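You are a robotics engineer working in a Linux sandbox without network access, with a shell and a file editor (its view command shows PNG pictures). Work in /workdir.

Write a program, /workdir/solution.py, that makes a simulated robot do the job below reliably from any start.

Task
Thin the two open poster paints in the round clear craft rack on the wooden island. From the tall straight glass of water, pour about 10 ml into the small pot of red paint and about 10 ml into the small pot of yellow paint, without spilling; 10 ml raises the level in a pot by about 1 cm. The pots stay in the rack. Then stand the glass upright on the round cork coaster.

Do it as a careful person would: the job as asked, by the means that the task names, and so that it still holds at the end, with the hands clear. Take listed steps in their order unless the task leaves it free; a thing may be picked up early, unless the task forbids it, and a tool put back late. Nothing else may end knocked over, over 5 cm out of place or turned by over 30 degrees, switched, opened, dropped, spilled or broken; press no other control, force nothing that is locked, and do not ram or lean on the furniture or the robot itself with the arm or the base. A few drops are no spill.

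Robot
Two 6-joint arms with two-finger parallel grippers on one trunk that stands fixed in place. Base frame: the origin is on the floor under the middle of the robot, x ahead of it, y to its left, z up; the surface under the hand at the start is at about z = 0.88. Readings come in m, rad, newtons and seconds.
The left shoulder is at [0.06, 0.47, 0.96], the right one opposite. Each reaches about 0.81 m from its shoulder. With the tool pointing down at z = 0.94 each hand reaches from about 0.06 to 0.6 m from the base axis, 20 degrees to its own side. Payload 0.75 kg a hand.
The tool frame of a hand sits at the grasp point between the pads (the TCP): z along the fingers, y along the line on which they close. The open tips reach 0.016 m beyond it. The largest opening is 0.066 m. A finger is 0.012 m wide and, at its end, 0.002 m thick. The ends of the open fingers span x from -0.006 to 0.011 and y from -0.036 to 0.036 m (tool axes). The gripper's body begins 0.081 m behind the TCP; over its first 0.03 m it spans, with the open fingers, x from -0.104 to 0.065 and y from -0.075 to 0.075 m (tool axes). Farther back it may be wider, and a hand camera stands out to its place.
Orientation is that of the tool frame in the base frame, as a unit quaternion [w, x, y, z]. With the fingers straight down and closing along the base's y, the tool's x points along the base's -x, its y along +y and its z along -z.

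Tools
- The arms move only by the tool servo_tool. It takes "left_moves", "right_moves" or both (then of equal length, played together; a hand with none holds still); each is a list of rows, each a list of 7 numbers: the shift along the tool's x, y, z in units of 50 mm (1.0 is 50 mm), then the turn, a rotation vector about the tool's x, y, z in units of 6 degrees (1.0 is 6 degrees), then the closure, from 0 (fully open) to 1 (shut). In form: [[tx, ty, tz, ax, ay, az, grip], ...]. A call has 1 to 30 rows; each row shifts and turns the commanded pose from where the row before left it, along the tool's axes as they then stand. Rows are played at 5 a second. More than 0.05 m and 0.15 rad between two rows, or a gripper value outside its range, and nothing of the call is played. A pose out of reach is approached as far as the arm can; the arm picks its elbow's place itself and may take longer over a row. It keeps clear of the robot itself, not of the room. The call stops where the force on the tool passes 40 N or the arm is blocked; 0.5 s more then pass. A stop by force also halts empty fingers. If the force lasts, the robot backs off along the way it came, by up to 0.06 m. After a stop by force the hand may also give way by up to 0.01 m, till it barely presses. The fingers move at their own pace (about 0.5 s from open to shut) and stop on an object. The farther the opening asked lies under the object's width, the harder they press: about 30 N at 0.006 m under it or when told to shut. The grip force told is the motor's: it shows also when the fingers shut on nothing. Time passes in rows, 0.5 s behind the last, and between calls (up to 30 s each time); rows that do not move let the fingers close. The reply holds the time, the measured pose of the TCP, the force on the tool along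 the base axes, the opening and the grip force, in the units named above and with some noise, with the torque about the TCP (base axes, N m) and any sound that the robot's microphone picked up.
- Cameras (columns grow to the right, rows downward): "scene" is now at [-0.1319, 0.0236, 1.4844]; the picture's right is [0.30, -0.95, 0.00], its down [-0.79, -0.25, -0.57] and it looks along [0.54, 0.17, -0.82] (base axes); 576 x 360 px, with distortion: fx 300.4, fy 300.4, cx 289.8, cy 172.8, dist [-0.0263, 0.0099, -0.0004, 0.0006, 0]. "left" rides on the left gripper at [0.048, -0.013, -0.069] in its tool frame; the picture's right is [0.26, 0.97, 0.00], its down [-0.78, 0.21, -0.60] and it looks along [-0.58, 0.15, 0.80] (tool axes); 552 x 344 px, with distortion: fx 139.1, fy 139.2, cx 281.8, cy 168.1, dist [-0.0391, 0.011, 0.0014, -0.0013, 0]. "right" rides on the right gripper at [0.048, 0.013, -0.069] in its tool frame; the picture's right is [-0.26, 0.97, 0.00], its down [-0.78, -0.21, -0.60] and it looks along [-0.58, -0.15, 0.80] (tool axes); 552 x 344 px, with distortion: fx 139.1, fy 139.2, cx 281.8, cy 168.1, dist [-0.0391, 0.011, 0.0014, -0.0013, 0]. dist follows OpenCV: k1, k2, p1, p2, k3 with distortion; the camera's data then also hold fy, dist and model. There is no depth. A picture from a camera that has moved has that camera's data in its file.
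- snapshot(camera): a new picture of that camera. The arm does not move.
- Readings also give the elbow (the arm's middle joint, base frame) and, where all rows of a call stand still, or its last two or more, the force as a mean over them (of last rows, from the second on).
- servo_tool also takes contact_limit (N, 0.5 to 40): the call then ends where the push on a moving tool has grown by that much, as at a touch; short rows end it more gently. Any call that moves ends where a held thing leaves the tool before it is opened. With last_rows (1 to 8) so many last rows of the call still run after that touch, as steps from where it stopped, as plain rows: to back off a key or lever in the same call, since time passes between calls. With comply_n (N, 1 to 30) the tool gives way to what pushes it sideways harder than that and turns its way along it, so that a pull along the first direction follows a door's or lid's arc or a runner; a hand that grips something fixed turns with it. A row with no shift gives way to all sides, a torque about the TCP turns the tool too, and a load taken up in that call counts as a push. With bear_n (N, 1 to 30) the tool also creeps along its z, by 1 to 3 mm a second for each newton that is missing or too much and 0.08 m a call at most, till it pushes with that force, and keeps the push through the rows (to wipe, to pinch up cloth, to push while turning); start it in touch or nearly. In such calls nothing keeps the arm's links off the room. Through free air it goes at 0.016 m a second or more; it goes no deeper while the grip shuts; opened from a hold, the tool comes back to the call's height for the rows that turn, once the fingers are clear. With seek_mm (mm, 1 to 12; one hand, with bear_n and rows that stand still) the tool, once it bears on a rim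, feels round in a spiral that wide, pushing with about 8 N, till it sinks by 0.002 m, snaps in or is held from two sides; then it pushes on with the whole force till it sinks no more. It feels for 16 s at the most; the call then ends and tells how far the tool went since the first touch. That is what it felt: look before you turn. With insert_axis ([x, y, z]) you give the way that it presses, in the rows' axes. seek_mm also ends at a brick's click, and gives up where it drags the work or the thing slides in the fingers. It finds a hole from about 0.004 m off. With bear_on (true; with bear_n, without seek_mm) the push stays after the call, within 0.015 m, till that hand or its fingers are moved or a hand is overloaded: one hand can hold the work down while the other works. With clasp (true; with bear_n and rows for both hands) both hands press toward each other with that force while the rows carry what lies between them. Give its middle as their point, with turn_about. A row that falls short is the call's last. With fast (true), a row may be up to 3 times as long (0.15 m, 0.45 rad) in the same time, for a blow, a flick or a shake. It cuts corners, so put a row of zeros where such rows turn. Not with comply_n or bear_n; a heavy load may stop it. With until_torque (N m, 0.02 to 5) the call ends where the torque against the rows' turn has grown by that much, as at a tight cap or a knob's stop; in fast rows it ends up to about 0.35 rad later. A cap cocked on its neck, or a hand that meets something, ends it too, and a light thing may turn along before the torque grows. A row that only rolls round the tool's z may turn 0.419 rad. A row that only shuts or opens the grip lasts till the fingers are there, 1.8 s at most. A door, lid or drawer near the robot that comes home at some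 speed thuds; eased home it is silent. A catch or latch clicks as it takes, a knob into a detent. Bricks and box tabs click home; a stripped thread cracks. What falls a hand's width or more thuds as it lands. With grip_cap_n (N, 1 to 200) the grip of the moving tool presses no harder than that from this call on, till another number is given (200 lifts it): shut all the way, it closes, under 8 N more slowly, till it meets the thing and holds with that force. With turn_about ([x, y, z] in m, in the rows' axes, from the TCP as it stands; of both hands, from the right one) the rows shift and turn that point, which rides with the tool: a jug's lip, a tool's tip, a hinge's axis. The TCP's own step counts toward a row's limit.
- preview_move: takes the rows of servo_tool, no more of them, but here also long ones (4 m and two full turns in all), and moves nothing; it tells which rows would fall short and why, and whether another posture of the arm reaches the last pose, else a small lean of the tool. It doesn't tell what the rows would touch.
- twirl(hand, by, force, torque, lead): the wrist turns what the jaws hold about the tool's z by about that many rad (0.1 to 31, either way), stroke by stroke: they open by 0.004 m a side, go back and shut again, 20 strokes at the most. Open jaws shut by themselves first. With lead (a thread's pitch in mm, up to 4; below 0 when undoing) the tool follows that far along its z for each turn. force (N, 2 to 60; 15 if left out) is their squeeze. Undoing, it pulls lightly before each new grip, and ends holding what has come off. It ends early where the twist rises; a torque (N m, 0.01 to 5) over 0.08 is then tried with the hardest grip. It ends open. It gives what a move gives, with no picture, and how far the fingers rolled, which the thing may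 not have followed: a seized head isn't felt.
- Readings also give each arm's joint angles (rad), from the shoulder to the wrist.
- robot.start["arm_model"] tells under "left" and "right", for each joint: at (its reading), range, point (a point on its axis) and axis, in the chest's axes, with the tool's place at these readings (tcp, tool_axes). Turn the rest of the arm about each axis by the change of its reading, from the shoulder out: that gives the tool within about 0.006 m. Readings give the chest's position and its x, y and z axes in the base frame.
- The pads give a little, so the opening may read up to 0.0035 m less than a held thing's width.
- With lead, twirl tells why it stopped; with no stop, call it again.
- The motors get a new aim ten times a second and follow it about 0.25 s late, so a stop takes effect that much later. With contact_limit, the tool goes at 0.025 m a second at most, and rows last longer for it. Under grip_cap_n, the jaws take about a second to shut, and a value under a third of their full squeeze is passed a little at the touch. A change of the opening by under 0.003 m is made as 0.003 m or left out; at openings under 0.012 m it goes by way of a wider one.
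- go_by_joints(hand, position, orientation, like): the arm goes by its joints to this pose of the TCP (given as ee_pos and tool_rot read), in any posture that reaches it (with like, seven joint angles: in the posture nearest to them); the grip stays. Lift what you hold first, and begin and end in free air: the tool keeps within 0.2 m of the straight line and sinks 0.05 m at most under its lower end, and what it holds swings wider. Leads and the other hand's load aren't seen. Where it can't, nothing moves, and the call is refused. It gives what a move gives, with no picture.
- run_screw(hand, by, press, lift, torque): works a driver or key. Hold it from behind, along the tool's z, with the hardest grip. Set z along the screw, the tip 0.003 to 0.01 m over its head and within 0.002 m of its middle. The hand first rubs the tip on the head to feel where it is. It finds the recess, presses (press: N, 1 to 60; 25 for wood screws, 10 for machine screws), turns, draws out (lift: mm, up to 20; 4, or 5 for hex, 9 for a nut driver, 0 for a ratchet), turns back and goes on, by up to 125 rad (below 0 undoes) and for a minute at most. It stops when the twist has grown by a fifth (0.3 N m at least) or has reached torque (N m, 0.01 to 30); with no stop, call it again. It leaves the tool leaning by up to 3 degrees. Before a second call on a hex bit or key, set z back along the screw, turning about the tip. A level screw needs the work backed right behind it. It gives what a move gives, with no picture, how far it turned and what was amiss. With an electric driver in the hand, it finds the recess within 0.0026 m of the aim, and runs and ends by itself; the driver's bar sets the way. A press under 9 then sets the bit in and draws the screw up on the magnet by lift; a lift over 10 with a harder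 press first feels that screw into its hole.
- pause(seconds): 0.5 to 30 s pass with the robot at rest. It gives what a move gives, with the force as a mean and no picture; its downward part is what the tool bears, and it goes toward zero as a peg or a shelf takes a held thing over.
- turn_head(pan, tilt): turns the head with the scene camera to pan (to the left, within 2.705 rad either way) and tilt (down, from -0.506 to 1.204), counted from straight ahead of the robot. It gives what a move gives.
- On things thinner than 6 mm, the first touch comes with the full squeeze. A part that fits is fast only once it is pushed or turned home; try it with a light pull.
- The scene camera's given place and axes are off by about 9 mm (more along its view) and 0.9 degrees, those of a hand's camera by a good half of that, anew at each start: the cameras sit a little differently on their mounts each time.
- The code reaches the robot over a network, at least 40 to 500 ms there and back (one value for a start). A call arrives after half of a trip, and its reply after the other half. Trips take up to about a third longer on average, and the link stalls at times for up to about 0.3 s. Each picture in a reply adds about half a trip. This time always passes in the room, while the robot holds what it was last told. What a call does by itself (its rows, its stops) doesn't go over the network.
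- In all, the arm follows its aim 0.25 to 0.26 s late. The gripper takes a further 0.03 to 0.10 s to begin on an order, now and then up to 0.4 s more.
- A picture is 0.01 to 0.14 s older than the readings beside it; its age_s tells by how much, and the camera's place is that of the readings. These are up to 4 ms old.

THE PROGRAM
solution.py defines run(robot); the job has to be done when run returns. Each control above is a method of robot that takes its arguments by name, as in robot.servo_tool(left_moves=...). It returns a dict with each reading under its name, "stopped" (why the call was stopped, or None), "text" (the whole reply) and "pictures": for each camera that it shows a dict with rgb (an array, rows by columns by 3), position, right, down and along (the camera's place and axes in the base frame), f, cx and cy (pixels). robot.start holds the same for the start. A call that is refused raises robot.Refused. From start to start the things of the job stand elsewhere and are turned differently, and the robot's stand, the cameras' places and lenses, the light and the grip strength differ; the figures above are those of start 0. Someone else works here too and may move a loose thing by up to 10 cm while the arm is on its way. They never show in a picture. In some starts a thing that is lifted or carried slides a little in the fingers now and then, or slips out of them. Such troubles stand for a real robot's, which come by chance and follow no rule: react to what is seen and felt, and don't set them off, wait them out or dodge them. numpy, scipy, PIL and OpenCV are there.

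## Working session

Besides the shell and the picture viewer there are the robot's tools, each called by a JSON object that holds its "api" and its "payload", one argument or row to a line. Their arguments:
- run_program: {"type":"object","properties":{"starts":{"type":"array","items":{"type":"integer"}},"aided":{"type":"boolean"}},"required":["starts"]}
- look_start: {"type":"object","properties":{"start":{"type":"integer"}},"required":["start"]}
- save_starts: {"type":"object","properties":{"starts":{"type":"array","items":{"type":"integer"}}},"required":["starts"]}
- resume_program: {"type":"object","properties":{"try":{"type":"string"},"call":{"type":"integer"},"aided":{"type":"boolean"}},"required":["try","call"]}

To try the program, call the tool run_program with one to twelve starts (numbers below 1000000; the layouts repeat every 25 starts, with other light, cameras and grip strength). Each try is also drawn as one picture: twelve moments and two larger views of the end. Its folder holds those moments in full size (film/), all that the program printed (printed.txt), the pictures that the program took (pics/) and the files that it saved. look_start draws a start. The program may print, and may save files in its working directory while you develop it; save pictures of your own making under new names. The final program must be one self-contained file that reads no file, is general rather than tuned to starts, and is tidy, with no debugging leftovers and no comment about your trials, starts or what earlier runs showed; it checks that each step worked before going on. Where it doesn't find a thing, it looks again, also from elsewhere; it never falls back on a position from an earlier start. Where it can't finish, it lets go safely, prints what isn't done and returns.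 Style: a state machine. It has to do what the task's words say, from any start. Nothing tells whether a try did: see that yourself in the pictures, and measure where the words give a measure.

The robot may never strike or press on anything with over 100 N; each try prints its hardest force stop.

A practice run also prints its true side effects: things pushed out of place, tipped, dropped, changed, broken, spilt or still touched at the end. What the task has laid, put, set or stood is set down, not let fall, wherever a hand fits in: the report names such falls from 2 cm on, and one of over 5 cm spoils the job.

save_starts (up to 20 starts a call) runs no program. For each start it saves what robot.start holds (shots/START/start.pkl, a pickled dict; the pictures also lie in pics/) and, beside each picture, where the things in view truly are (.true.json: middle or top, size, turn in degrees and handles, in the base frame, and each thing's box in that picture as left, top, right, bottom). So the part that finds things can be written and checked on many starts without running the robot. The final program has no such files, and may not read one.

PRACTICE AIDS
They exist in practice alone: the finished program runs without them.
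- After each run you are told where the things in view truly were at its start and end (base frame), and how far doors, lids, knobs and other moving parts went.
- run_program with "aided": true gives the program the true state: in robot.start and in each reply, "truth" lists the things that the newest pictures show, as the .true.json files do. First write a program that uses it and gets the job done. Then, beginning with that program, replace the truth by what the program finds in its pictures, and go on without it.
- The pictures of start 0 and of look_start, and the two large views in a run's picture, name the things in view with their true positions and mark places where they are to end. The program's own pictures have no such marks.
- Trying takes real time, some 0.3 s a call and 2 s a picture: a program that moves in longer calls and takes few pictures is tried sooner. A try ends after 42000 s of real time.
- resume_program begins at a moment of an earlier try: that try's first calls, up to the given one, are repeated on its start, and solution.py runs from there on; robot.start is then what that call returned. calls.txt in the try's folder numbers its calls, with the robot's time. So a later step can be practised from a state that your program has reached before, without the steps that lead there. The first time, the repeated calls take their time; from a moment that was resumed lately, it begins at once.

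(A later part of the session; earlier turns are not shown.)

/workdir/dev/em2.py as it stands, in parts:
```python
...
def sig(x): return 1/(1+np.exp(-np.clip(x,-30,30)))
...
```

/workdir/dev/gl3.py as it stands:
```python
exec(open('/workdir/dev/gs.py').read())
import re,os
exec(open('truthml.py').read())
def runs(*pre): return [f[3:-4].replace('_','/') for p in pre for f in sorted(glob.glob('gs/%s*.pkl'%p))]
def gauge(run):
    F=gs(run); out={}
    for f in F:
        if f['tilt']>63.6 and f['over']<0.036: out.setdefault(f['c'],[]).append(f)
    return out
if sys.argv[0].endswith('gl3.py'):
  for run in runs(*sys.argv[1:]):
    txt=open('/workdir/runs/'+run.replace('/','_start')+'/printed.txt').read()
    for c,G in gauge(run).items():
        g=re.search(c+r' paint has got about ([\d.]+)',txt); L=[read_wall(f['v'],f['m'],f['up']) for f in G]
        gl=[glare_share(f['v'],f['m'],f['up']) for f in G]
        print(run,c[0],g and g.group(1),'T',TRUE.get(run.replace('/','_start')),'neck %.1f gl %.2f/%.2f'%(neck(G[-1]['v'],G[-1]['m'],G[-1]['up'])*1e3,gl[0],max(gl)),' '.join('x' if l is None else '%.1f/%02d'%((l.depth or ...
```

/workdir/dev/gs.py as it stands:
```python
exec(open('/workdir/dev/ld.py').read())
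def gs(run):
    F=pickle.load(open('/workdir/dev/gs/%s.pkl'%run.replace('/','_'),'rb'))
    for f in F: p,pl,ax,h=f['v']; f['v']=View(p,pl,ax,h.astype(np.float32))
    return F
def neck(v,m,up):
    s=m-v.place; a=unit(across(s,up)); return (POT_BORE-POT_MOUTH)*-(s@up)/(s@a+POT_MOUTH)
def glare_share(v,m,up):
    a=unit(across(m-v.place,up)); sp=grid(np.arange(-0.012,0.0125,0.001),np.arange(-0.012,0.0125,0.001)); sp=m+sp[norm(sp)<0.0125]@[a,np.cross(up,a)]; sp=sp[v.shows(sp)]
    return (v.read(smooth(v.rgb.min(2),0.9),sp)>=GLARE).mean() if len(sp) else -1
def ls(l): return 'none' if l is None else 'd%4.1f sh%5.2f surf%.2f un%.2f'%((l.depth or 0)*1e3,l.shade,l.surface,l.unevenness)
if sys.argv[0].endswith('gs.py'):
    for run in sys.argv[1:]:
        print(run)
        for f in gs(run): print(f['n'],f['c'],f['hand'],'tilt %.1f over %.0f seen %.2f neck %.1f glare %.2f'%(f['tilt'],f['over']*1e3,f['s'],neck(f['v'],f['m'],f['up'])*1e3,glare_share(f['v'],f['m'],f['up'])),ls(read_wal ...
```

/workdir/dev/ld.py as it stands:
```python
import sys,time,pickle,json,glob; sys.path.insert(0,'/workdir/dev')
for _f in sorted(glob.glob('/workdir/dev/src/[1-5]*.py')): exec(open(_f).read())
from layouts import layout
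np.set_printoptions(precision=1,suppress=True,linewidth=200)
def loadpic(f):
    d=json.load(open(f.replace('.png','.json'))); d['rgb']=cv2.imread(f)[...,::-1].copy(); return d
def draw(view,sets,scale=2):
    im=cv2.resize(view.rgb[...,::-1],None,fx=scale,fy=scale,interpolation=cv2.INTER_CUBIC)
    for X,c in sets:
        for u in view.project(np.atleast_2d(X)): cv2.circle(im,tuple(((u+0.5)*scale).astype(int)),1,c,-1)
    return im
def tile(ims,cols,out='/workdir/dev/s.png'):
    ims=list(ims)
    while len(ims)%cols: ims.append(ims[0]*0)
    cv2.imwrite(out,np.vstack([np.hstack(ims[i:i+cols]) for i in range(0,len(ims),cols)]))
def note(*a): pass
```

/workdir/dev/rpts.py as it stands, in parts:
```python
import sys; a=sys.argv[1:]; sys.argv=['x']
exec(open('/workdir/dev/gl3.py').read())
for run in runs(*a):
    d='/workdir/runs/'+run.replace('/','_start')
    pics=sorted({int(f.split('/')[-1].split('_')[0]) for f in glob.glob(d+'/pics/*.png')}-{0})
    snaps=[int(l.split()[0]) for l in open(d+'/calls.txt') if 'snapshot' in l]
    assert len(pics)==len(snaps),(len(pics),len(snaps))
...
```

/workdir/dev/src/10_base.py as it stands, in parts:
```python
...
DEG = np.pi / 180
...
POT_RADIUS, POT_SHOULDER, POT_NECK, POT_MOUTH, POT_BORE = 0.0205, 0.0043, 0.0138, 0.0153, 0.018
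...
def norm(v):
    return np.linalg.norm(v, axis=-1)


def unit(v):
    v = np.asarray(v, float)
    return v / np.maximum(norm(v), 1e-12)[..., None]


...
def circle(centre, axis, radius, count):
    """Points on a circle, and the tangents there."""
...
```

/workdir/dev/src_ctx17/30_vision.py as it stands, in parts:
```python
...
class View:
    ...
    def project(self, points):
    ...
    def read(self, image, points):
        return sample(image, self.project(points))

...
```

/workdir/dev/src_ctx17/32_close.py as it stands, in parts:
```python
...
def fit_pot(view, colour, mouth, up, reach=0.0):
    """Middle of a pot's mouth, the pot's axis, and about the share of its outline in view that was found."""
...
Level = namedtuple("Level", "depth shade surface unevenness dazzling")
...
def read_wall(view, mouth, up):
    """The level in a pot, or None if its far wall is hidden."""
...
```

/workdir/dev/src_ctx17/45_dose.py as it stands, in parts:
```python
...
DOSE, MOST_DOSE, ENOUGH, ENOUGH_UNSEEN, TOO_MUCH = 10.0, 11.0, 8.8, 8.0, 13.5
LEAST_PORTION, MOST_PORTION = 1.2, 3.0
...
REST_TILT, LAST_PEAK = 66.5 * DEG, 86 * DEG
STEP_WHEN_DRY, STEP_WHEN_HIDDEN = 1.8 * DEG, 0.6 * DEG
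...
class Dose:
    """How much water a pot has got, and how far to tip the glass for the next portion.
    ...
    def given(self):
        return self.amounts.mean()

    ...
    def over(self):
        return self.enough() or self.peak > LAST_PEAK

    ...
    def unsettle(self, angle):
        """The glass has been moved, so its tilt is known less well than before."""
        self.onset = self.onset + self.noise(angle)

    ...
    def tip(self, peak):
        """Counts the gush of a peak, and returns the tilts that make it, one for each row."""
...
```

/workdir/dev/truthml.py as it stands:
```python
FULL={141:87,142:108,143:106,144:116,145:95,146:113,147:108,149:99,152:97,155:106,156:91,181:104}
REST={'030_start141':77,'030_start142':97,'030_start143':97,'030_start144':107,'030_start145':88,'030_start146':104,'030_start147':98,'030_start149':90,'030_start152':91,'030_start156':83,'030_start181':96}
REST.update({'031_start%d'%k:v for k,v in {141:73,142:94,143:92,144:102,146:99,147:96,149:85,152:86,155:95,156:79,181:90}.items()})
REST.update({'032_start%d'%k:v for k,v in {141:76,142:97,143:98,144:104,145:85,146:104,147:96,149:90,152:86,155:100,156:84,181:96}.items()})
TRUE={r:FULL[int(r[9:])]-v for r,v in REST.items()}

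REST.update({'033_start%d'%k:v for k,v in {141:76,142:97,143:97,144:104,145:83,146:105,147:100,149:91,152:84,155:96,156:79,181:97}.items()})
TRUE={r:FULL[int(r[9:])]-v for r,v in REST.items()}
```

View /workdir/dev/s.png

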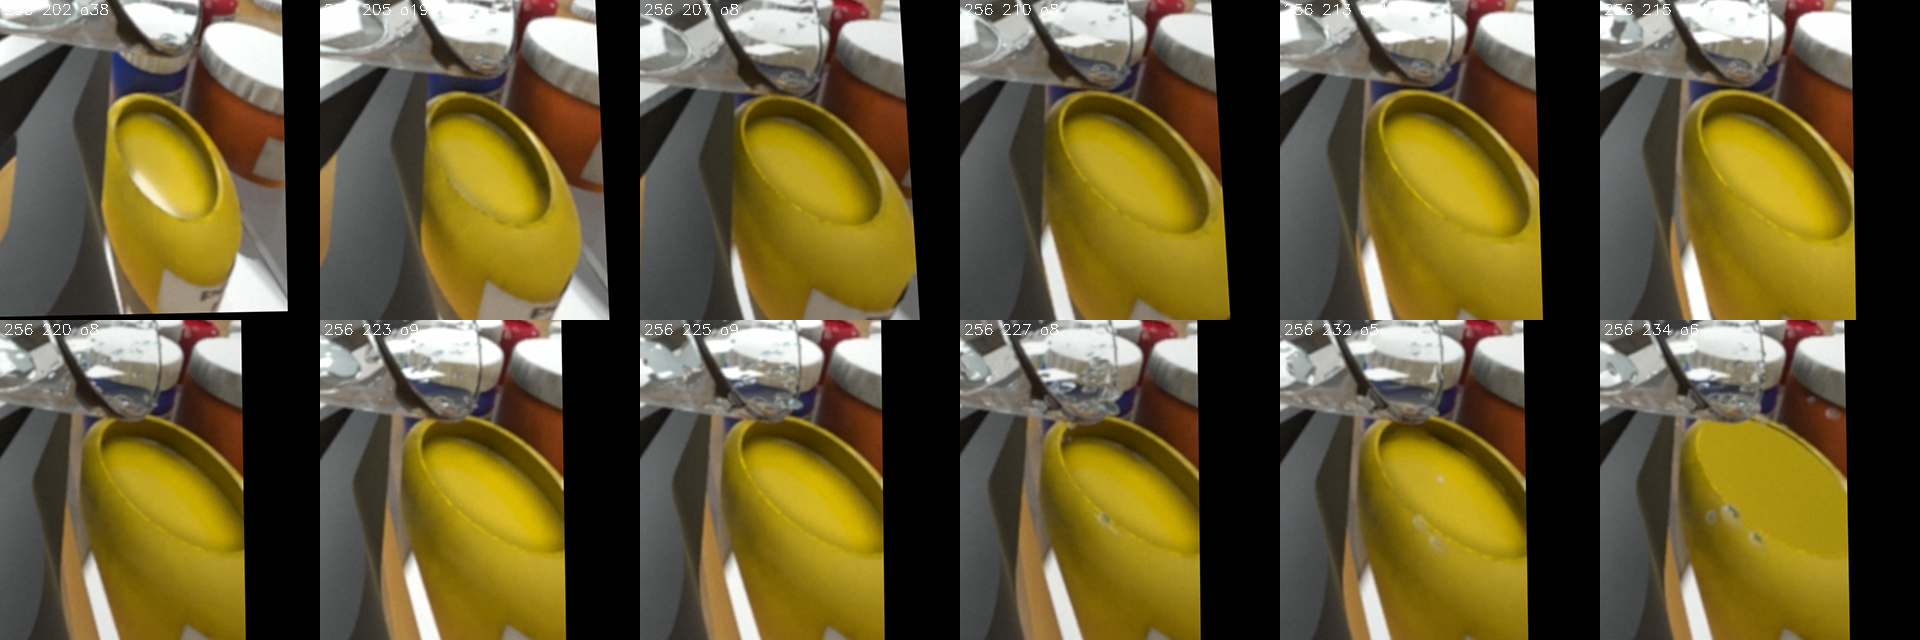

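```bash
cd /workdir/dev; echo "058/256 90 81 void(replay diverged)" >> measured.txt; cat > oseq.py <<'E'
import sys; a=sys.argv[1:]; sys.argv=['x']
exec(open('/workdir/dev/gl3.py').read())
for run in runs(*a):
    d='/workdir/runs/'+run.replace('/','_start')
    pics=sorted({int(f.split('/')[-1].split('_')[0]) for f in glob.glob(d+'/pics/*.png')}-{0})
    snaps=[int(l.split()[0]) for l in open(d+'/calls.txt') if 'snapshot' in l]
    c=dict(zip(pics,snaps)); prev=dict(zip(snaps[1:],snaps))
    for col in('red','yellow'):
        F=[f for f in gs(run) if f['c']==col]
        if not F: continue
        s=''
        for f in F:
            k=c[f['n']]; n=k-prev[k]-1; l=read_wall(f['v'],f['m'],f['up'])
            s+=' %s%.0f(%s)'%('*'*min(n-1,5),f['over']*1e3,'x' if l is None else '%.0f'%((l.depth or 0)*1e3))
        print(run,col[0],F[0]['hand'][0],s)
E
python oseq.py 058
```

```text
058/246 r l  38(9) 21(9) 8(10) *10(11) *9(11) 10(11) 9(11) 9(10) 10(10) 9(7) 9(4) 13(5) 38(4) 20(4) 11(4) 11(4) *11(4) 9(0)
058/246 y r  40(11) 24(11) 16(11) *14(11) 15(11) 15(11) 15(12) 15(11) 15(7) 16(6) 16(5) 16(0)
058/247 r l  44(9) 27(10) 17(10) *15(10) 14(11) 15(10) 15(7) 16(5) 16(0)
058/247 y r  46(12) 30(11) *20(11) *20(11) 21(11) 21(11) 20(11) 19(6) 20(4) 47(6) 42(7) 26(6) 18(5) *17(4) 16(4) 20(0)
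058/248 r r  34(11) 24(11) 20(11) *17(12) *15(12) *14(12) *17(12) ***10(11) ***7(10) 14(11) ***14(11) 12(10) ***12(10) ***14(12) ***13(10) 4(10) ***10(8) 6(7) 4(4)
058/248 y r  44(12) 23(12) 14(12) 13(13) *18(12) ***19(10) 31(10) 26(10) 19(11) 17(12) *17(12) 15(12) 16(11) **16(7) 16(5) 18(x)
058/249 r l  71(9) 35(10) 21(10) 12(10) *11(10) 12(11) 12(10) 12(11) 12(9) 12(9) 12(6) 12(6) 13(0)
058/249 y l  40(10) 39(10) 19(10) *11(10) *11(10) 10(10) 10(11) 11(10) 13(10) 13(10) 13(6) 13(5) 14(4)
058/250 r l  38(10) 21(10) 37(10) 22(10) 12(10) *12(11) 12(11) 12(11) 12(11) 12(11) 12(10) 13(8) 38(8) 25(8) *14(8) 37(7) 21(8) 13(8) *12(8) 13(3) 12(4) 13(0)
058/250 y r  39(11) 22(11) *8(11) *18(11) *13(11) *12(11) 11(11) ***20(11) ***12(11) 13(11) 13(11) 13(6) 11(7) 13(8)
058/251 r l  38(10) 19(11) *11(11) *11(11) 11(11) 11(11) 11(11) 11(10) 11(5) 11(6)
058/251 y r  42(12) 24(11) *13(11) *14(11) 14(11) 14(11) 14(10) 15(7) 15(6) 16(6) 18(4)
058/252 r l  38(10) 22(10) *12(10) 16(10) *17(9) 16(9) 17(9) 17(9) 18(9) 14(8) 15(6) **19(6) 18(5)
058/253 r l  38(10) 20(10) 9(10) *12(11) *12(10) 12(10) 12(10) 12(10) 13(9) 14(9) ***12(5) 12(3)
058/253 y r  39(13) 23(12) 11(12) *11(12) 11(12) 11(12) 11(12) 11(10) 12(10) 11(10) 12(8) 12(7) 13(5)
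058/254 r r  72(10) 45(11) 24(11) 17(10) *21(10) ***17(10) 17(10) 17(10) 20(6) 16(4) 44(5) 24(4) 15(5) *13(5) 16(4) 15(5) 17(6) 17(5)
058/254 y r  36(12) 21(12) *12(12) 13(13) *14(13) 14(12) 14(13) 15(11) 14(11) 19(10) 19(10) **10(4)
058/255 r l  38(10) 21(10) *10(11) *11(11) 10(11) 11(11) 11(10) 11(6) 12(3) 12(3)
058/255 y r  39(13) 22(12) 15(12) *14(12) 15(12) 15(12) 15(10) 15(11) 15(7) 16(5) 16(4) 16(4)
058/256 r l  38(10) 20(10) 10(10) *9(11) 9(11) 9(11) 9(11) 10(10) 10(7) 10(5) 10(5)
058/256 y r  38(12) 19(11) 8(11) *8(11) *11(11) 11(11) ***8(11) 9(11) 9(11) 8(11) ***5(10) 6(0)
058/257 r r  68(10) 41(10) 25(11) *17(11) *18(11) *22(10) *22(11) 22(11) 22(11) 22(10) 23(10) 24(8) 24(5) 22(4)
058/257 y r  38(12) 23(12) *15(12) *14(12) 14(12) 14(12) 14(12) 14(12) 14(10) 14(5) 14(4) 14(4)
```

```bash
cd /workdir/dev; cat dsim7.py; cat reaim.py; cat rep5.py; ls gs | sed 's/_.*//' | uniq -c; ls ../runs/*/log.pkl | wc -l
```

```text
exec(open('/workdir/dev/ld.py').read())
import em2
p,g,_=pickle.load(open('em2.pkl','rb'))
GUESSES=2000
def world(seed):
    rng=np.random.default_rng(seed); n=rng.normal
    span=2.8*np.exp(n()*0.38); onset=78+n()*1.6-span; tpm=0.14*np.exp(n()*0.3); dry=rng.choice([10.2,11.4])+n()*0.4; bias=n()*0.75; dd=np.clip(0.64+(dry-10.2)*0.1+n()*0.1,0.45,1.0); a=0.0; reg=True
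    def look():
        r=dry-a/1.05; u=10.8+0.5*(dry-10.8)-a/1.07+bias
        none=rng.random()<0.004+0.9*em2.sig(((-1.3 if reg else 2.5)-r)/0.45)
        d=max(r+(0.39*min(a/6,1)-0.34*min(a/.3,1)*np.exp(-a/2) if reg else -0.18),3.2)+n()*(0.2 if a<0.1 else 0.55)
        if rng.random()<(0.02+em2.sig((3.6-r)/0.7))*(1 if reg else 0.4): d=max(4.2,r+2)+n()*1.1
        sh=min(0.09*dd/0.68*max(u+0.95,0),dd) if reg else 0.075*max(r-3.1,0)
        wrong=rng.random()<(0.15 if sh<0.1 else 0.02)
        return Level(None if none else d*1e-3,sh+n()*(0.015+0.06*sh),0.3 if reg!=wrong else 0,0,0)
    D=Dose(Level((dry+n()*0.2)*1e-3,dd,0,0,0)); k=0; wet=0; H=[]
    while not D.over() and k<30:
        pk=D.next_peak(); D.tip(pk); k+=1; onset+=n()*(1.2 if rng.random()<0.04 else 0.2)
        q=2.6*(max(pk/DEG+n()*0.31-onset-tpm*a,0)/span)**1.83*np.exp(n()*0.18); a+=q; wet+=q>0.1
        if a>3 and q>0.3 and rng.random()<0.4: reg=rng.random()<0.5
        D.read(look()); H.append((round(q,1),round(D.given(),1)))
    return a,H,span
def trial_(cfg):
    globals().update(cfg); R=np.array([world(s) for s in range(1400)]); a=R[:,0]
    from scipy.stats import norm as N; W=(R[:,2]+np.roll(R[:,2],1)); pf=N.cdf(np.log(np.maximum(W,1)/17.3)/0.22).mean(); pd=2*((a<7)|(a>13)).mean()
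    return 'flag %.1f dose %.1f sum %.1f '%(100*pf,100*pd,100*(pf+pd))+'%s mean %.2f sd %.2f  <7 %.1f%% <8 %.1f%% >12 %.1f%% >13 %.1f%% >14 %.1f%% cycles %.1f wet %.1f'%([round(v/DEG,2) if 'STEP' in k else v for k,v in cfg.items()],a.mean(),a.std(),*(100*m.mean() for m in (a<7,a<8,a>12,a>13,a>14)),R[:,1].mean(),R[:,2].mean())
for s in range(1400):
    a,H,span=world(s)
    if a>13.7 or a<6.6: print('%.1f span %.1f'%(a,span),' '.join('%.1f(%.1f)'%h for h in H[-6:]))

_pour = Job.pour; _forced = set()
def pour(self):
    colour = self.to_thin[0]
    if self.doses[colour].given() > 6.0 and colour not in _forced:
        _forced.add(colour); print("interrupted at %.1f" % self.doses[colour].given())
        if colour == "yellow":
            self.rise(); return self.stand_aside
        raise Trouble("interrupted")
    return _pour(self)
Job.pour = pour
exec(open('/workdir/dev/gl3.py').read())
for spec in sys.argv[1:]:
    run,c=spec.split(':'); c={'r':'red','y':'yellow'}[c]; D=None; print(spec)
    for f in gauge(run)[c]:
        l=read_wall(f['v'],f['m'],f['up']); D=D or Dose(l); D.read(l); g=D.given(); sd=D.amounts.std(); pk=D.next_peak(); a=D.amounts.copy(); D.tip(pk)
        print('  ',f['n'],ls(l),'tilt %.1f given %.1f+-%.1f next peak %.1f expects %.1f'%(f['tilt'],g,sd,pk/DEG,(D.amounts-a).mean()))
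      2 030
      1 031
     12 032
     12 033
     12 034
     12 035
      4 036
      2 037
      4 038
     12 039
     12 040
     12 058
127
```

```bash
cd /workdir/dev; cat > oseq2.py <<'E'
import sys; a=sys.argv[1:]; sys.argv=['x']
exec(open('/workdir/dev/gl3.py').read())
np.set_printoptions(precision=1,suppress=True,linewidth=200)
for spec in a:
    run,col=spec.split(':'); col={'r':'red','y':'yellow'}[col]
    d='/workdir/runs/'+run.replace('/','_start')
    pics=sorted({int(f.split('/')[-1].split('_')[0]) for f in glob.glob(d+'/pics/*.png')}-{0})
    snaps=[int(l.split()[0]) for l in open(d+'/calls.txt') if 'snapshot' in l]
    c=dict(zip(pics,snaps)); prev=dict(zip(snaps[1:],snaps))
    F=[f for f in gs(run) if f['c']==col]; print(spec); m0=F[2]['m']; p0=F[2]['v'].place
    for f in F[2:]:
        k=c[f['n']]; print('  %3d calls %d over %4.1f tilt %.1f seen %.2f mouth %s cam %s'%(k,k-prev[k]-1,f['over']*1e3,f['tilt'],f['s'],(f['m']-m0)*1e3,(f['v'].place-p0)*1e3))
E
python oseq2.py 058/250:y 058/256:y 058/254:y 058/248:r 058/252:r 058/257:r
```

```text
058/250:y
  250 calls 2 over  8.4 tilt 60.4 seen 0.73 mouth [0. 0. 0.] cam [0. 0. 0.]
  253 calls 2 over 17.6 tilt 61.9 seen 0.64 mouth [-0.2  0.2 -1.3] cam [2.7 0.1 7.8]
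  256 calls 2 over 13.0 tilt 62.3 seen 0.70 mouth [-0.1  0.1 -0.5] cam [0.8 1.8 3.3]
  259 calls 2 over 12.0 tilt 65.3 seen 0.71 mouth [-0.2  0.1 -0.2] cam [1.9 0.9 0.2]
  261 calls 1 over 11.4 tilt 66.8 seen 0.67 mouth [-0.2 -0.3  0.2] cam [ 1.8  0.5 -0.6]
  266 calls 4 over 19.8 tilt 66.4 seen 0.67 mouth [-0.3  0.5 -1.5] cam [1.6 0.3 5.5]
  271 calls 4 over 11.8 tilt 67.7 seen 0.59 mouth [-1.4  1.5  0.1] cam [ 3.6  5.9 -2. ]
  273 calls 1 over 13.0 tilt 67.7 seen 0.56 mouth [-1.3  1.5  0.3] cam [ 3.9  5.9 -1.3]
  275 calls 1 over 13.1 tilt 66.8 seen 0.55 mouth [-1.3  1.6 -0. ] cam [ 4.2  5.7 -1.6]
  277 calls 1 over 13.0 tilt 65.9 seen 0.58 mouth [-1.4  1.6  0.2] cam [ 3.9  5.9 -0.8]
  279 calls 1 over 11.3 tilt 65.0 seen 0.49 mouth [-1.7  0.9  1.7] cam [ 3.8  5.8 -0.5]
  281 calls 1 over 12.9 tilt 64.9 seen 0.23 mouth [-1.5  1.3  0.7] cam [ 3.7  5.6 -0.2]
058/256:y
  174 calls 1 over  8.1 tilt 63.4 seen 0.60 mouth [0. 0. 0.] cam [0. 0. 0.]
  177 calls 2 over  8.5 tilt 63.8 seen 0.60 mouth [ 0.1 -0.2 -0.3] cam [-2.8  0.1  0.9]
  180 calls 2 over 10.8 tilt 66.1 seen 0.61 mouth [ 0.3 -0.2 -0. ] cam [-1.5  0.4  1.9]
  182 calls 1 over 11.4 tilt 67.2 seen 0.52 mouth [0.4 0.1 0.2] cam [-1.3  0.3  1.6]
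  187 calls 4 over  8.4 tilt 66.3 seen 0.47 mouth [ 0.1  0.4 -0.7] cam [-2.1 -2.6 -2.6]
  189 calls 1 over  8.7 tilt 66.2 seen 0.57 mouth [-0.1  0.9 -1. ] cam [-2.2 -2.7 -2.7]
  191 calls 1 over  9.1 tilt 66.5 seen 0.60 mouth [-0.3  1.1 -1.2] cam [-2.4 -2.7 -2.8]
  193 calls 1 over  8.1 tilt 66.9 seen 0.56 mouth [-0.3  1.3 -1.4] cam [-2.9 -3.2 -3.7]
  198 calls 4 over  5.3 tilt 66.6 seen 0.47 mouth [-0.2  0.8 -0.7] cam [-1.8  0.  -5.3]
  200 calls 1 over  6.4 tilt 66.9 seen 0.37 mouth [-0.5  1.7 -1.6] cam [-1.9 -0.1 -5. ]
058/254:y
   93 calls 2 over 12.1 tilt 62.3 seen 0.58 mouth [0. 0. 0.] cam [0. 0. 0.]
   95 calls 1 over 12.7 tilt 62.7 seen 0.60 mouth [ 0.2  0.1 -0.1] cam [-0.2 -2.4 -0.2]
   98 calls 2 over 14.3 tilt 64.6 seen 0.61 mouth [0.2 0.2 0.2] cam [ 0.6 -2.8 -2. ]
  100 calls 1 over 14.0 tilt 65.2 seen 0.63 mouth [ 0.3 -0.4  0.4] cam [ 0.4 -2.9 -2.3]
  102 calls 1 over 14.3 tilt 65.2 seen 0.60 mouth [ 0.  -0.2  0.2] cam [ 0.2 -2.9 -2.3]
  104 calls 1 over 14.7 tilt 64.7 seen 0.53 mouth [ 0.2  0.2 -0. ] cam [ 0.9 -2.8 -2. ]
  106 calls 1 over 13.7 tilt 64.6 seen 0.61 mouth [ 0.4 -0.4  1.1] cam [ 0.5 -2.9 -2.2]
  108 calls 1 over 18.8 tilt 64.3 seen 0.38 mouth [-0.6  3.2 -2.6] cam [ 0.8 -3.  -2.8]
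  110 calls 1 over 18.5 tilt 64.4 seen 0.55 mouth [-0.   1.1 -1.4] cam [ 0.  -3.2 -2.1]
  114 calls 3 over 10.4 tilt 64.9 seen 0.56 mouth [ 0.3 -0.8  0.6] cam [ 1.7  4.9 -7.5]
058/248:r
   44 calls 1 over 19.9 tilt 64.3 seen 0.61 mouth [0. 0. 0.] cam [0. 0. 0.]
   47 calls 2 over 16.8 tilt 64.7 seen 0.60 mouth [ 1.   0.4 -0.1] cam [ 0.1  4.5 -2.1]
   50 calls 2 over 14.6 tilt 62.2 seen 0.61 mouth [0.5 0.7 0.5] cam [-0.   6.1 -2.2]
   53 calls 2 over 14.4 tilt 61.2 seen 0.62 mouth [1.1 0.8 0.7] cam [ 0.1  7.5 -1.7]
   56 calls 2 over 17.1 tilt 64.0 seen 0.56 mouth [ 3.7  2.  -2. ] cam [ 0.4  6.1 -2.5]
   61 calls 4 over  9.9 tilt 65.4 seen 0.47 mouth [0.5 2.6 4.3] cam [ 1.5 10.3 -5. ]
   66 calls 4 over  6.7 tilt 65.6 seen 0.30 mouth [-5.9 -0.2  8.1] cam [-0.8  5.5 -4.5]
   68 calls 1 over 14.4 tilt 65.4 seen 0.43 mouth [1.8 1.8 0.6] cam [ 0.5  5.6 -3.6]
   73 calls 4 over 14.2 tilt 65.9 seen 0.50 mouth [3.  2.6 0.1] cam [ 0.3  7.8 -5. ]
   75 calls 1 over 12.4 tilt 65.3 seen 0.61 mouth [0.5 1.8 2.2] cam [ 0.6  7.5 -4.3]
   80 calls 4 over 12.0 tilt 66.1 seen 0.35 mouth [-0.9  0.3  1.6] cam [-4.2  6.3 -5.8]
   85 calls 4 over 14.2 tilt 65.5 seen 0.56 mouth [-1.2 -0.8  2.8] cam [ 1.2  1.5 -1.6]
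   90 calls 4 over 13.1 tilt 65.5 seen 0.38 mouth [-3.3 -2.5  2.3] cam [-5.6  3.2 -3.2]
   92 calls 1 over  3.6 tilt 65.0 seen 0.54 mouth [-11.1  -6.8  12.3] cam [-6.8  3.8 -3.4]
   97 calls 4 over 10.1 tilt 65.6 seen 0.29 mouth [-9.1 -6.3  7.4] cam [-7.8 -1.9 -1.2]
   99 calls 1 over  5.8 tilt 65.5 seen 0.43 mouth [-12.2  -8.8  11.6] cam [-8.7 -2.  -1.4]
  101 calls 1 over  4.2 tilt 65.4 seen 0.20 mouth [-13.   -9.2  13.1] cam [-8.3 -2.1 -1.1]
058/252:r
   39 calls 2 over 12.4 tilt 61.6 seen 0.54 mouth [0. 0. 0.] cam [0. 0. 0.]
   41 calls 1 over 16.4 tilt 61.1 seen 0.50 mouth [ 0.2 -0.5 -0.8] cam [4.7 0.2 3.9]
   44 calls 2 over 16.8 tilt 64.9 seen 0.59 mouth [-0.  -0.2 -0.8] cam [5.7 1.7 1.9]
   46 calls 1 over 16.4 tilt 65.9 seen 0.53 mouth [ 0.   0.1 -0.2] cam [5.9 1.9 1.4]
   48 calls 1 over 16.6 tilt 66.1 seen 0.55 mouth [ 0.1 -0.  -0.6] cam [5.8 1.9 1.3]
   50 calls 1 over 16.6 tilt 66.0 seen 0.55 mouth [ 0.1 -0.  -0.3] cam [5.8 1.8 1.6]
   52 calls 1 over 17.5 tilt 65.9 seen 0.55 mouth [ 0.1 -0.3 -0.9] cam [5.8 1.8 1.8]
   54 calls 1 over 14.4 tilt 66.0 seen 0.47 mouth [-1.1  1.8  2.3] cam [5.9 1.8 1.8]
   56 calls 1 over 15.1 tilt 66.0 seen 0.47 mouth [-1.2  1.4  1.6] cam [5.6 1.7 1.8]
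   60 calls 3 over 19.1 tilt 65.9 seen 0.40 mouth [-1.3  2.6  3.2] cam [4.7 4.1 7.3]
   62 calls 1 over 18.0 tilt 66.3 seen 0.38 mouth [-1.3  3.3  4.6] cam [4.5 4.2 7.3]
058/257:r
   33 calls 1 over 25.5 tilt 59.7 seen 0.62 mouth [0. 0. 0.] cam [0. 0. 0.]
   36 calls 2 over 16.9 tilt 61.0 seen 0.65 mouth [ 0.7 -0.3  0.9] cam [ 1.3 -2.4 -8.4]
   39 calls 2 over 18.3 tilt 61.4 seen 0.60 mouth [ 0.7 -0.5  1.5] cam [ 2.2 -3.2 -7.2]
   42 calls 2 over 21.5 tilt 61.6 seen 0.61 mouth [0.4 0.1 1.1] cam [ 2.1 -4.2 -4.7]
   45 calls 2 over 21.9 tilt 65.6 seen 0.62 mouth [0.6 0.1 0.8] cam [ 0.7 -4.  -7.5]
   47 calls 1 over 22.2 tilt 65.5 seen 0.63 mouth [ 1.  -0.6  0.9] cam [ 0.7 -3.7 -7.1]
   49 calls 1 over 21.9 tilt 65.8 seen 0.61 mouth [ 0.6 -0.2  0.9] cam [ 0.6 -4.  -7.6]
   51 calls 1 over 22.2 tilt 65.2 seen 0.60 mouth [ 0.5 -0.1  0.6] cam [ 0.5 -3.8 -7.1]
   53 calls 1 over 22.9 tilt 65.1 seen 0.48 mouth [0.7 0.1 0.8] cam [ 0.7 -3.7 -6.5]
   55 calls 1 over 23.8 tilt 65.4 seen 0.45 mouth [0.7 0.  0.2] cam [ 0.7 -3.9 -6.6]
   57 calls 1 over 24.1 tilt 64.8 seen 0.46 mouth [0.7 0.4 0.3] cam [ 0.8 -3.5 -5.7]
   59 calls 1 over 21.6 tilt 65.3 seen 0.32 mouth [-0.8 -0.3  3.1] cam [ 1.  -3.7 -5.9]
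```

```bash
cd /workdir/dev; grep -n "def fit_pot" -A48 src/32_close.py; cat > dsim8.py <<'E'
exec(open('/workdir/dev/ld.py').read())
import em2
GUESSES=2000; UNS=1.5; BRIM=99; PCT=97; FLOOR=0.4; TRUE_SD=2.0; REAIM=True
def next_peak(self):
    wanted = min(DOSE - self.given(), MOST_PORTION)
    highest = self.peak + np.interp(self.given(), [0.5, 6], [STEP_WHEN_DRY, STEP_WHEN_HIDDEN])
    for peak in np.arange(highest, REST_TILT + DEG, -0.1 * DEG):
        portions = self.portions(peak)
        most = np.percentile(self.amounts + portions, 95)
        if portions.mean() < (wanted if most < MOST_DOSE else LEAST_PORTION if most < BRIM else FLOOR):
            break
    return peak
Dose.next_peak=next_peak
def world(seed):
    rng=np.random.default_rng(seed); n=rng.normal
    span=2.8*np.exp(n()*0.38); onset=78+n()*1.6-span; tpm=0.14*np.exp(n()*0.3); dry=rng.choice([10.2,11.4])+n()*0.4; bias=n()*0.75; dd=np.clip(0.64+(dry-10.2)*0.1+n()*0.1,0.45,1.0); a=0.0; reg=True
    at=rng.uniform(0.3,7) if REAIM else 99; jump=n()*TRUE_SD
    def look():
        r=dry-a/1.05; u=10.8+0.5*(dry-10.8)-a/1.07+bias
        none=rng.random()<0.004+0.9*em2.sig(((-1.3 if reg else 2.5)-r)/0.45)
        d=max(r+(0.39*min(a/6,1)-0.34*min(a/.3,1)*np.exp(-a/2) if reg else -0.18),3.2)+n()*(0.2 if a<0.1 else 0.55)
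        if rng.random()<(0.02+em2.sig((3.6-r)/0.7))*(1 if reg else 0.4): d=max(4.2,r+2)+n()*1.1
        sh=min(0.09*dd/0.68*max(u+0.95,0),dd) if reg else 0.075*max(r-3.1,0)
        wrong=rng.random()<(0.15 if sh<0.1 else 0.02)
        return Level(None if none else d*1e-3,sh+n()*(0.015+0.06*sh),0.3 if reg!=wrong else 0,0,0)
    D=Dose(Level((dry+n()*0.2)*1e-3,dd,0,0,0)); k=0; wet=0
    while not D.over() and k<30:
        if D.given()>at: at=99; onset+=jump; D.unsettle(UNS*DEG)
        pk=D.next_peak(); D.tip(pk); k+=1; onset+=n()*(1.2 if rng.random()<0.04 else 0.2)
        q=2.6*(max(pk/DEG+n()*0.31-onset-tpm*a,0)/span)**1.83*np.exp(n()*0.18); a+=q; wet+=q>0.1
        if a>3 and q>0.3 and rng.random()<0.4: reg=rng.random()<0.5
        D.read(look())
    return a,k,wet
def trial(cfg):
    globals().update(cfg); R=np.array([world(s) for s in range(1200)]); a=R[:,0]
    return '%s mean %.2f sd %.2f  <7 %.1f%% <8 %.1f%% >12 %.1f%% >13 %.1f%% >14 %.1f%% cycles %.1f wet %.1f'%(list(cfg.values()),a.mean(),a.std(),*(100*m.mean() for m in (a<7,a<8,a>12,a>13,a>14)),R[:,1].mean(),R[:,2].mean())
if __name__=='__main__':
    from multiprocessing import Pool
    C=[dict(REAIM=r,UNS=u,BRIM=b,FLOOR=f) for r,u,b,f in ((1,1.5,99,.4),(1,2.2,99,.4),(1,2.2,12,.4),(1,2.2,11.5,.6),(1,3,12,.5),(0,1.5,99,.4),(0,1.5,12,.4),(0,1.5,11.5,.6))]
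    for r in Pool(2).imap(trial,C): print(r,flush=True)
E
time python dsim8.py
```

```text
226:def fit_pot(view, colour, mouth, up, reach=0.0):
227-    """Middle of a pot's mouth, the pot's axis, and about the share of its outline in view that was found."""
228-    paint = smooth(paintness(view.rgb, colour), 0.6)
229-    light = np.log(smooth(view.rgb[..., 0], 0.6) + 15)
230-    outer, far, near = slice(0, 46), slice(46, 72), slice(72, None)
231-
232-    def outline(middle, axis):
233-        points, tangents, weight = pot_outline(view.place, middle, axis)
234-        uv, n = view.normals(points, tangents)
235-        return points, uv, n * np.sign(((uv - view.project(middle)) * n).sum(1, keepdims=True)), weight
236-
237-    expected = mouth
238-    for half in (reach, reach / 3, reach / 9) if reach else ():
239-        points, uv, n, weight = outline(mouth, up)
240-        shifts = grid(*[np.linspace(-half, half, 15)] * 2, np.linspace(-1, 1, 11) * min(half, 0.014))
241-        step = n * max(2.0, 30 * half / norm(mouth - view.place))
242-        uv = view.project(points + shifts[:, None])
243-        body = sample(paint, uv[:, outer] - step[outer]) - sample(paint, uv[:, outer] + step[outer])
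244-        lip = uv[:, far] + unit(n[far])
245-        far_edge = np.tanh((sample(light, lip) - sample(light, uv[:, far] - step[far])) / 0.4)
246-        fits = np.hstack([body, far_edge * np.minimum(sample(paint, lip) / 0.3, 1)])
247-        fits = np.where(view.shows(points + shifts[:, None])[:, :far.stop], fits, 0.15) @ weight[:far.stop] / far.stop
248-        mouth = mouth + shifts[(fits - 0.04 * (norm(mouth + shifts - expected) / reach) ** 2).argmax()]
249-
250-    def pose(x):
251-        return mouth + x[:3] * 1e-3, unit(up + np.r_[x[3:] * 1e-2, 0])
252-
253-    def misses(x):
254-        return ((view.project(pot_outline(view.place, *pose(x))[0]) - seen) * n).sum(1)
255-
256-    x = np.zeros(5)
257-    for width in (4, 2.5, 2):
258-        points, uv, n, weight = outline(*pose(x))
259-        seen, strength = edges_along(light, uv, n, width)
260-        seen[outer], strength[outer] = edges_along(-paint, uv[outer], n[outer], width)
261-        seen[near], strength[near] = edges_along(3 * light, uv[near], n[near], width + 1, either_way=True)
262-        weight = weight * (strength > 0.11) * view.shows(points, width)
263-        x = least_squares(lambda x: np.r_[misses(x) * weight / 0.4, x[2] / 6, x[3:] / 3], x, loss="soft_l1").x
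264-    return (*pose(x), (weight @ (np.abs(misses(x)) < 1)) / (view.shows(points).sum() + 12))
265-
266-
267-GLARE, DAZZLE = 110, 150  # How bright in all three colours a lamp's reflection is at its fringe and within it.
268-
269-Level = namedtuple("Level", "depth shade surface unevenness dazzling")
270-Level.__doc__ = """What shows in a pot: how far under the mouth the dark band of the far wall ends, if there is one,
271-how much darker that wall is than the liquid's surface, how light and how uneven the surface is,
272-and whether a lamp's reflection covers too much of it to trust all that."""
273-
274-
[1, 1.5, 99, 0.4] mean 10.26 sd 2.76  <7 2.7% <8 9.3% >12 13.4% >13 8.5% >14 5.8% cycles 7.9 wet 5.0
[1, 2.2, 99, 0.4] mean 9.94 sd 2.18  <7 2.4% <8 8.9% >12 9.4% >13 5.3% >14 3.5% cycles 8.6 wet 5.3
[1, 2.2, 12, 0.4] mean 9.86 sd 2.00  <7 2.3% <8 9.2% >12 8.1% >13 4.8% >14 2.8% cycles 8.8 wet 5.3
[1, 2.2, 11.5, 0.6] mean 9.79 sd 1.98  <7 2.8% <8 9.4% >12 7.1% >13 3.9% >14 2.6% cycles 8.9 wet 5.3
[1, 3, 12, 0.5] mean 9.73 sd 1.80  <7 2.8% <8 10.5% >12 6.9% >13 3.4% >14 2.0% cycles 9.9 wet 5.6
[0, 1.5, 99, 0.4] mean 9.70 sd 1.44  <7 2.0% <8 8.1% >12 5.8% >13 2.2% >14 1.1% cycles 6.9 wet 4.6
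[0, 1.5, 12, 0.4] mean 9.68 sd 1.44  <7 2.0% <8 8.5% >12 5.6% >13 2.1% >14 1.0% cycles 6.9 wet 4.6
[0, 1.5, 11.5, 0.6] mean 9.65 sd 1.43  <7 2.1% <8 8.6% >12 5.1% >13 2.1% >14 1.0% cycles 6.9 wet 4.6
real	0m57.353s
user	1m46.096s
sys	0m0.129s
```

```bash
cd /workdir/dev; python - <<'E'
s=open('dsim8.py').read()
i=s.index("    C=[dict(")
s=s[:i]+'''    C=[dict(REAIM=r,UNS=2.5,MOST_DOSE=m,LEAST_PORTION=l,BRIM=b,FLOOR=0.6) for r in (1,0) for m,l,b in ((11,1.2,99),(11,1.2,11.5),(11,0.8,99),(11.3,0.7,99),(11.5,0.6,99))]
    for r in Pool(2).imap(trial,C): print(r,flush=True)
'''
open('dsim8.py','w').write(s.replace('range(1200)','range(2500)'))
E
time python dsim8.py
```

```text
[1, 2.5, 11, 1.2, 99, 0.6] mean 9.94 sd 2.09  <7 2.1% <8 9.4% >12 9.7% >13 5.4% >14 2.9% cycles 8.8 wet 5.3
[1, 2.5, 11, 1.2, 11.5, 0.6] mean 9.81 sd 1.91  <7 2.3% <8 10.0% >12 7.6% >13 4.1% >14 2.1% cycles 9.2 wet 5.4
[1, 2.5, 11, 0.8, 99, 0.6] mean 9.81 sd 1.98  <7 2.3% <8 10.0% >12 7.6% >13 4.1% >14 2.0% cycles 9.2 wet 5.4
[1, 2.5, 11.3, 0.7, 99, 0.6] mean 9.85 sd 1.96  <7 2.5% <8 9.8% >12 8.1% >13 4.6% >14 2.3% cycles 9.1 wet 5.4
[1, 2.5, 11.5, 0.6, 99, 0.6] mean 9.89 sd 1.96  <7 2.2% <8 9.4% >12 8.4% >13 4.7% >14 2.6% cycles 9.1 wet 5.3
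[0, 2.5, 11, 1.2, 99, 0.6] mean 9.72 sd 1.47  <7 1.8% <8 8.0% >12 6.3% >13 2.7% >14 1.5% cycles 6.9 wet 4.5
[0, 2.5, 11, 1.2, 11.5, 0.6] mean 9.68 sd 1.45  <7 1.8% <8 8.4% >12 5.6% >13 2.6% >14 1.4% cycles 6.9 wet 4.5
[0, 2.5, 11, 0.8, 99, 0.6] mean 9.63 sd 1.43  <7 1.8% <8 7.9% >12 5.0% >13 2.3% >14 1.4% cycles 6.9 wet 4.6
[0, 2.5, 11.3, 0.7, 99, 0.6] mean 9.69 sd 1.46  <7 1.9% <8 8.1% >12 5.6% >13 2.4% >14 1.4% cycles 6.8 wet 4.4
[0, 2.5, 11.5, 0.6, 99, 0.6] mean 9.76 sd 1.49  <7 1.8% <8 7.9% >12 6.3% >13 2.8% >14 1.5% cycles 6.7 wet 4.4
real	2m11.364s
user	4m12.908s
sys	0m0.140s
```

```bash
cd /workdir/dev; cat > mtrack.py <<'E'
import sys; a=sys.argv[1:]; sys.argv=['x']
exec(open('/workdir/dev/gl3.py').read())
np.set_printoptions(precision=0,suppress=True,linewidth=250)
def one(run):
    out=[]
    F=gs(run); segs=[]
    for f in F:
        if f['over']>0.03 or not segs or segs[-1][-1]['c']!=f['c']: segs.append([])
        segs[-1].append(f)
    for S in segs:
        i=[k for k,f in enumerate(S) if k>=3 and f['tilt']>63.9]
        if not i: continue
        f0=S[i[0]-1]; up=S[-1]['up']; m0=fit_pot(f0['v'],f0['c'],f0['m'],up)[0]; raw=held=m0; A=[];Bv=[];L=[]
        for f in S[i[0]:]:
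            v=f['v']; raw,_,s1=fit_pot(v,f['c'],raw,up); fit,_,s2=fit_pot(v,f['c'],held,up)
            s=fit-v.place; held=v.place+s*((held-v.place)@up)/(s@up)
            l1,l2=read_wall(v,raw,up),read_wall(v,fit,up)
            A.append(norm(raw-m0)*1e3); Bv.append(norm(held-m0)*1e3); L.append('%s/%s'%tuple('x' if l is None else '%.1f'%((l.depth or 0)*1e3) for l in (l1,l2)))
        out.append((run,f0['c'][0],np.array(A),np.array(Bv),L))
    return out
if __name__=='__main__':
    from multiprocessing import Pool
    R=sum(Pool(2).map(one,runs(*a)),[])
    for r in R:
        if max(r[2].max(),r[3].max())>3: print(*r[:4],' '.join(r[4][-4:]))
    for k in(2,3):
        x=np.concatenate([r[k] for r in R]); print(len(R),len(x),'rms %.2f >3: %d >5: %d'%(np.sqrt((x**2).mean()),(x>3).sum(),(x>5).sum()))
E
time python mtrack.py 058 040 039
```

```text
058/246 r [0. 4.] [0. 1.] 3.6/3.6 0.0/0.0
058/248 r [ 1.  1.  2.  4.  8.  8.  3.  4.  4.  7.  3.  6. 19. 13. 13. 16.] [ 1.  1.  2.  3.  6.  2.  4.  4.  3.  4.  2.  5. 10.  6.  6.  9.] 10.5/x 7.2/10.0 6.2/7.6 3.7/4.0
058/248 y [2. 2.] [0. 3.] 12.6/12.6 9.7/12.5
058/248 y [1. 2. 1. 1. 2. 2.] [0. 1. 0. 1. 2. 3.] 10.5/10.9 6.4/6.1 4.3/4.8 4.2/x
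058/252 r [0. 1. 0. 1. 0. 4. 3. 5. 7.] [0. 0. 0. 0. 0. 1. 1. 2. 2.] 7.6/7.2 6.0/6.2 6.3/7.0 5.3/6.4
058/254 r [4. 3. 5. 3. 2. 1.] [1. 1. 1. 1. 1. 1.] 9.9/10.0 10.3/2.8 7.7/7.5 4.1/4.3
058/254 r [3. 3. 4. 2. 0.] [0. 0. 0. 0. 1.] 4.2/5.1 5.6/5.0 4.5/6.2 5.2/4.2
058/254 y [1. 2. 1. 2. 1. 5. 3. 0.] [0. 0. 1. 0. 1. 2. 1. 0.] 11.4/11.4 10.1/10.1 10.0/10.0 4.7/4.6
039/229 r [1. 1. 1. 1. 1. 2. 4.] [1. 0. 1. 0. 1. 2. 2.] 10.0/10.0 7.7/7.7 3.4/3.4 0.0/0.0
039/231 r [1. 1. 3. 1. 5. 1. 4. 3. 2. 2. 3. 4.] [0. 1. 1. 1. 0. 4. 2. 1. 2. 2. 2. 2.] 7.8/8.0 6.8/7.5 6.8/6.7 0.0/0.0
76 608 rms 1.78 >3: 26 >5: 10
76 608 rms 1.07 >3: 13 >5: 6
real	0m39.328s
user	1m13.656s
sys	0m1.908s
```

```bash
cd /workdir/dev; grep -n "class View" -A62 src/30_vision.py; cat > vis2.py <<'E'
import sys; a=sys.argv[1:]; sys.argv=['x']
exec(open('/workdir/dev/gl3.py').read())
for run in runs(*a):
    s=run
    for c,G in gauge(run).items():
        f=G[len(G)//2]; v=f['v']; P=circle(f['m'],f['up'],POT_MOUTH,72)[0]; uv=v.project(P); u=v.project(f['m'][None])[0]
        ins=((uv>2)&(uv<[549,341])).all(1).mean()
        sight=unit(f['m']-v.place)
        s+=' | %s %s o%2.0f in %.2f at %3.0f,%3.0f dist %.0f steep %.0f'%(c[0],f['hand'][0],f['over']*1e3,ins,*u,norm(f['m']-v.place)*1e3,np.degrees(np.arcsin(-sight@f['up'])))
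    print(s,'f %.0f'%v.picture['f'])
E
python vis2.py 058 040
```

```text
22:class View:
23-    """A picture with its camera. The rows of `axes` are the picture's right, down and along."""
24-
25-    def __init__(self, picture, place=None, axes=None, hidden=None):
26-        self.picture, self.rgb, self.hidden = picture, picture["rgb"], hidden
27-        self.place = np.array(picture["position"], float) if place is None else place
28-        self.axes = np.array([picture[k] for k in ("right", "down", "along")], float) if axes is None else axes
29-
30-    def moved(self, shift, rotation):
31-        return View(self.picture, self.place + shift, self.axes @ turn(rotation).T)
32-
33-    def behind(self, mask):
34-        return View(self.picture, self.place, self.axes, np.maximum(self.hidden, mask))
35-
36-    def project(self, points):
37-        p = self.picture
38-        d = (points - self.place) @ self.axes.T
39-        x, y = (np.clip(d[..., i] / np.maximum(d[..., 2], 1e-3), -2.5, 2.5) for i in (0, 1))
40-        k1, k2, p1, p2 = p["dist"][:4]
41-        r2 = x * x + y * y
42-        k = 1 + k1 * r2 + k2 * r2 * r2
43-        return np.stack([p["cx"] + p["f"] * (x * k + 2 * p1 * x * y + p2 * (r2 + 2 * x * x)),
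44-                         p["cy"] + p["fy"] * (y * k + p1 * (r2 + 2 * y * y) + 2 * p2 * x * y)], -1)
45-
46-    def shows(self, points, border=2):
47-        uv = self.project(points)
48-        inside = ((uv > border) & (uv < np.array(self.rgb.shape[1::-1]) - 1 - border)).all(-1)
49-        return inside if self.hidden is None else inside & (sample(self.hidden, uv) < 0.5)
50-
51-    def read(self, image, points):
52-        return sample(image, self.project(points))
53-
54-    def normals(self, points, tangents):
55-        """Pixel places of points on a curve, and the curve's normals in the picture."""
56-        uv = self.project(points)
57-        t = unit(self.project(points + 1e-4 * tangents) - uv)
58-        return uv, np.stack([t[..., 1], -t[..., 0]], -1)
59-
60-
61-def best_spot(score, centre, reach, step):
62-    """The spot on a level plane round `centre` that scores highest, searched coarsely and then finely."""
63-    for half, spacing in ((reach, step), (step, step / 4)):
64-        dx, dy = (np.arange(-r, r + spacing / 2, spacing) for r in np.broadcast_to(half, 2))
65-        spots = centre + grid(dx, dy, [0.0])
66-        scores = np.concatenate([score(part) for part in np.array_split(spots, len(spots) // 2000 + 1)])
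67-        centre = spots[scores.argmax()]
68-    return centre, scores.max()
69-
70-
71-def ring(radius, count=24):
72-    return circle(np.zeros(3), UP, radius, count)[0]
73-
74-
75-# ---------------------------------------------------------------- finding things on the table
76-
77-WORK_MIDDLE, WORK_REACH = np.array([0.48, -0.05, TABLE]), (0.32, 0.48)
78-
79-
80-def paintness(rgb, colour):
81-    """How much each pixel has the colour of a paint, from 0 to 1."""
82-    r, g, b = np.moveaxis(rgb.astype(np.float32), -1, 0)
83-    excess = r - g - np.maximum(g - b, 0) if colour == "red" else g - b - 1.5 * np.abs(0.86 * r - g)
84-    return np.clip(excess / (r + 15), 0, 1)
058/246 | r l o10 in 0.65 at 171, 34 dist 83 steep 51 | y r o15 in 0.90 at 403, 62 dist 82 steep 53 f 139
058/247 | r l o15 in 1.00 at 194,104 dist 84 steep 48 | y r o19 in 1.00 at 392, 80 dist 78 steep 57 f 139
058/248 | r r o12 in 0.60 at 448, 32 dist 75 steep 49 | y r o16 in 0.61 at 425, 33 dist 76 steep 54 f 139
058/249 | r l o12 in 1.00 at 195, 91 dist 73 steep 52 | y l o13 in 1.00 at 182, 87 dist 73 steep 55 f 139
058/250 | r l o12 in 1.00 at 202, 87 dist 75 steep 50 | y r o13 in 0.90 at 429, 94 dist 63 steep 61 f 139
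058/251 | r l o11 in 1.00 at 196, 86 dist 81 steep 51 | y r o15 in 1.00 at 396, 92 dist 81 steep 55 f 139
058/252 | r l o18 in 0.88 at 154, 63 dist 80 steep 58 f 139
058/253 | r l o12 in 1.00 at 179, 76 dist 78 steep 55 | y r o12 in 1.00 at 370,104 dist 83 steep 48 f 139
058/254 | r r o16 in 0.64 at 439, 40 dist 73 steep 50 | y r o14 in 0.68 at 406, 44 dist 73 steep 53 f 139
058/255 | r l o11 in 1.00 at 218, 91 dist 87 steep 45 | y r o15 in 0.92 at 392, 58 dist 87 steep 44 f 139
058/256 | r l o10 in 1.00 at 190, 69 dist 73 steep 52 | y r o 9 in 0.88 at 392, 62 dist 76 steep 50 f 139
058/257 | r r o23 in 1.00 at 398, 81 dist 83 steep 48 | y r o14 in 1.00 at 378, 74 dist 79 steep 49 f 139
040/227 | r l o21 in 0.89 at 173, 60 dist 79 steep 53 f 139
040/232 | r r o20 in 1.00 at 371, 85 dist 83 steep 47 | y r o20 in 1.00 at 376, 86 dist 80 steep 49 f 139
040/236 | r l o20 in 1.00 at 187, 86 dist 85 steep 49 | y r o17 in 1.00 at 391, 76 dist 85 steep 51 f 139
040/237 | r r o15 in 1.00 at 386, 91 dist 89 steep 56 | y r o15 in 1.00 at 392, 94 dist 85 steep 53 f 139
040/238 | r l o15 in 0.81 at 144, 65 dist 72 steep 55 | y r o16 in 1.00 at 372, 92 dist 84 steep 48 f 139
040/239 | r l o12 in 1.00 at 209,104 dist 88 steep 49 | y r o15 in 0.78 at 395, 56 dist 73 steep 47 f 139
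040/240 | r l o11 in 1.00 at 189, 81 dist 74 steep 52 | y r o17 in 1.00 at 384, 89 dist 83 steep 52 f 139
040/241 | r l o19 in 1.00 at 168, 92 dist 80 steep 54 | y r o17 in 0.83 at 394, 57 dist 81 steep 50 f 139
040/242 | r l o18 in 1.00 at 195, 89 dist 88 steep 51 | y r o15 in 0.89 at 421, 73 dist 74 steep 58 f 139
040/243 | r r o18 in 1.00 at 375, 83 dist 77 steep 49 | y r o17 in 1.00 at 378, 79 dist 73 steep 49 f 139
040/244 | r l o20 in 1.00 at 184, 90 dist 81 steep 55 | y r o17 in 1.00 at 366, 76 dist 86 steep 46 f 139
040/245 | r r o14 in 1.00 at 383,100 dist 83 steep 55 | y r o10 in 1.00 at 376,102 dist 82 steep 50 f 139
```

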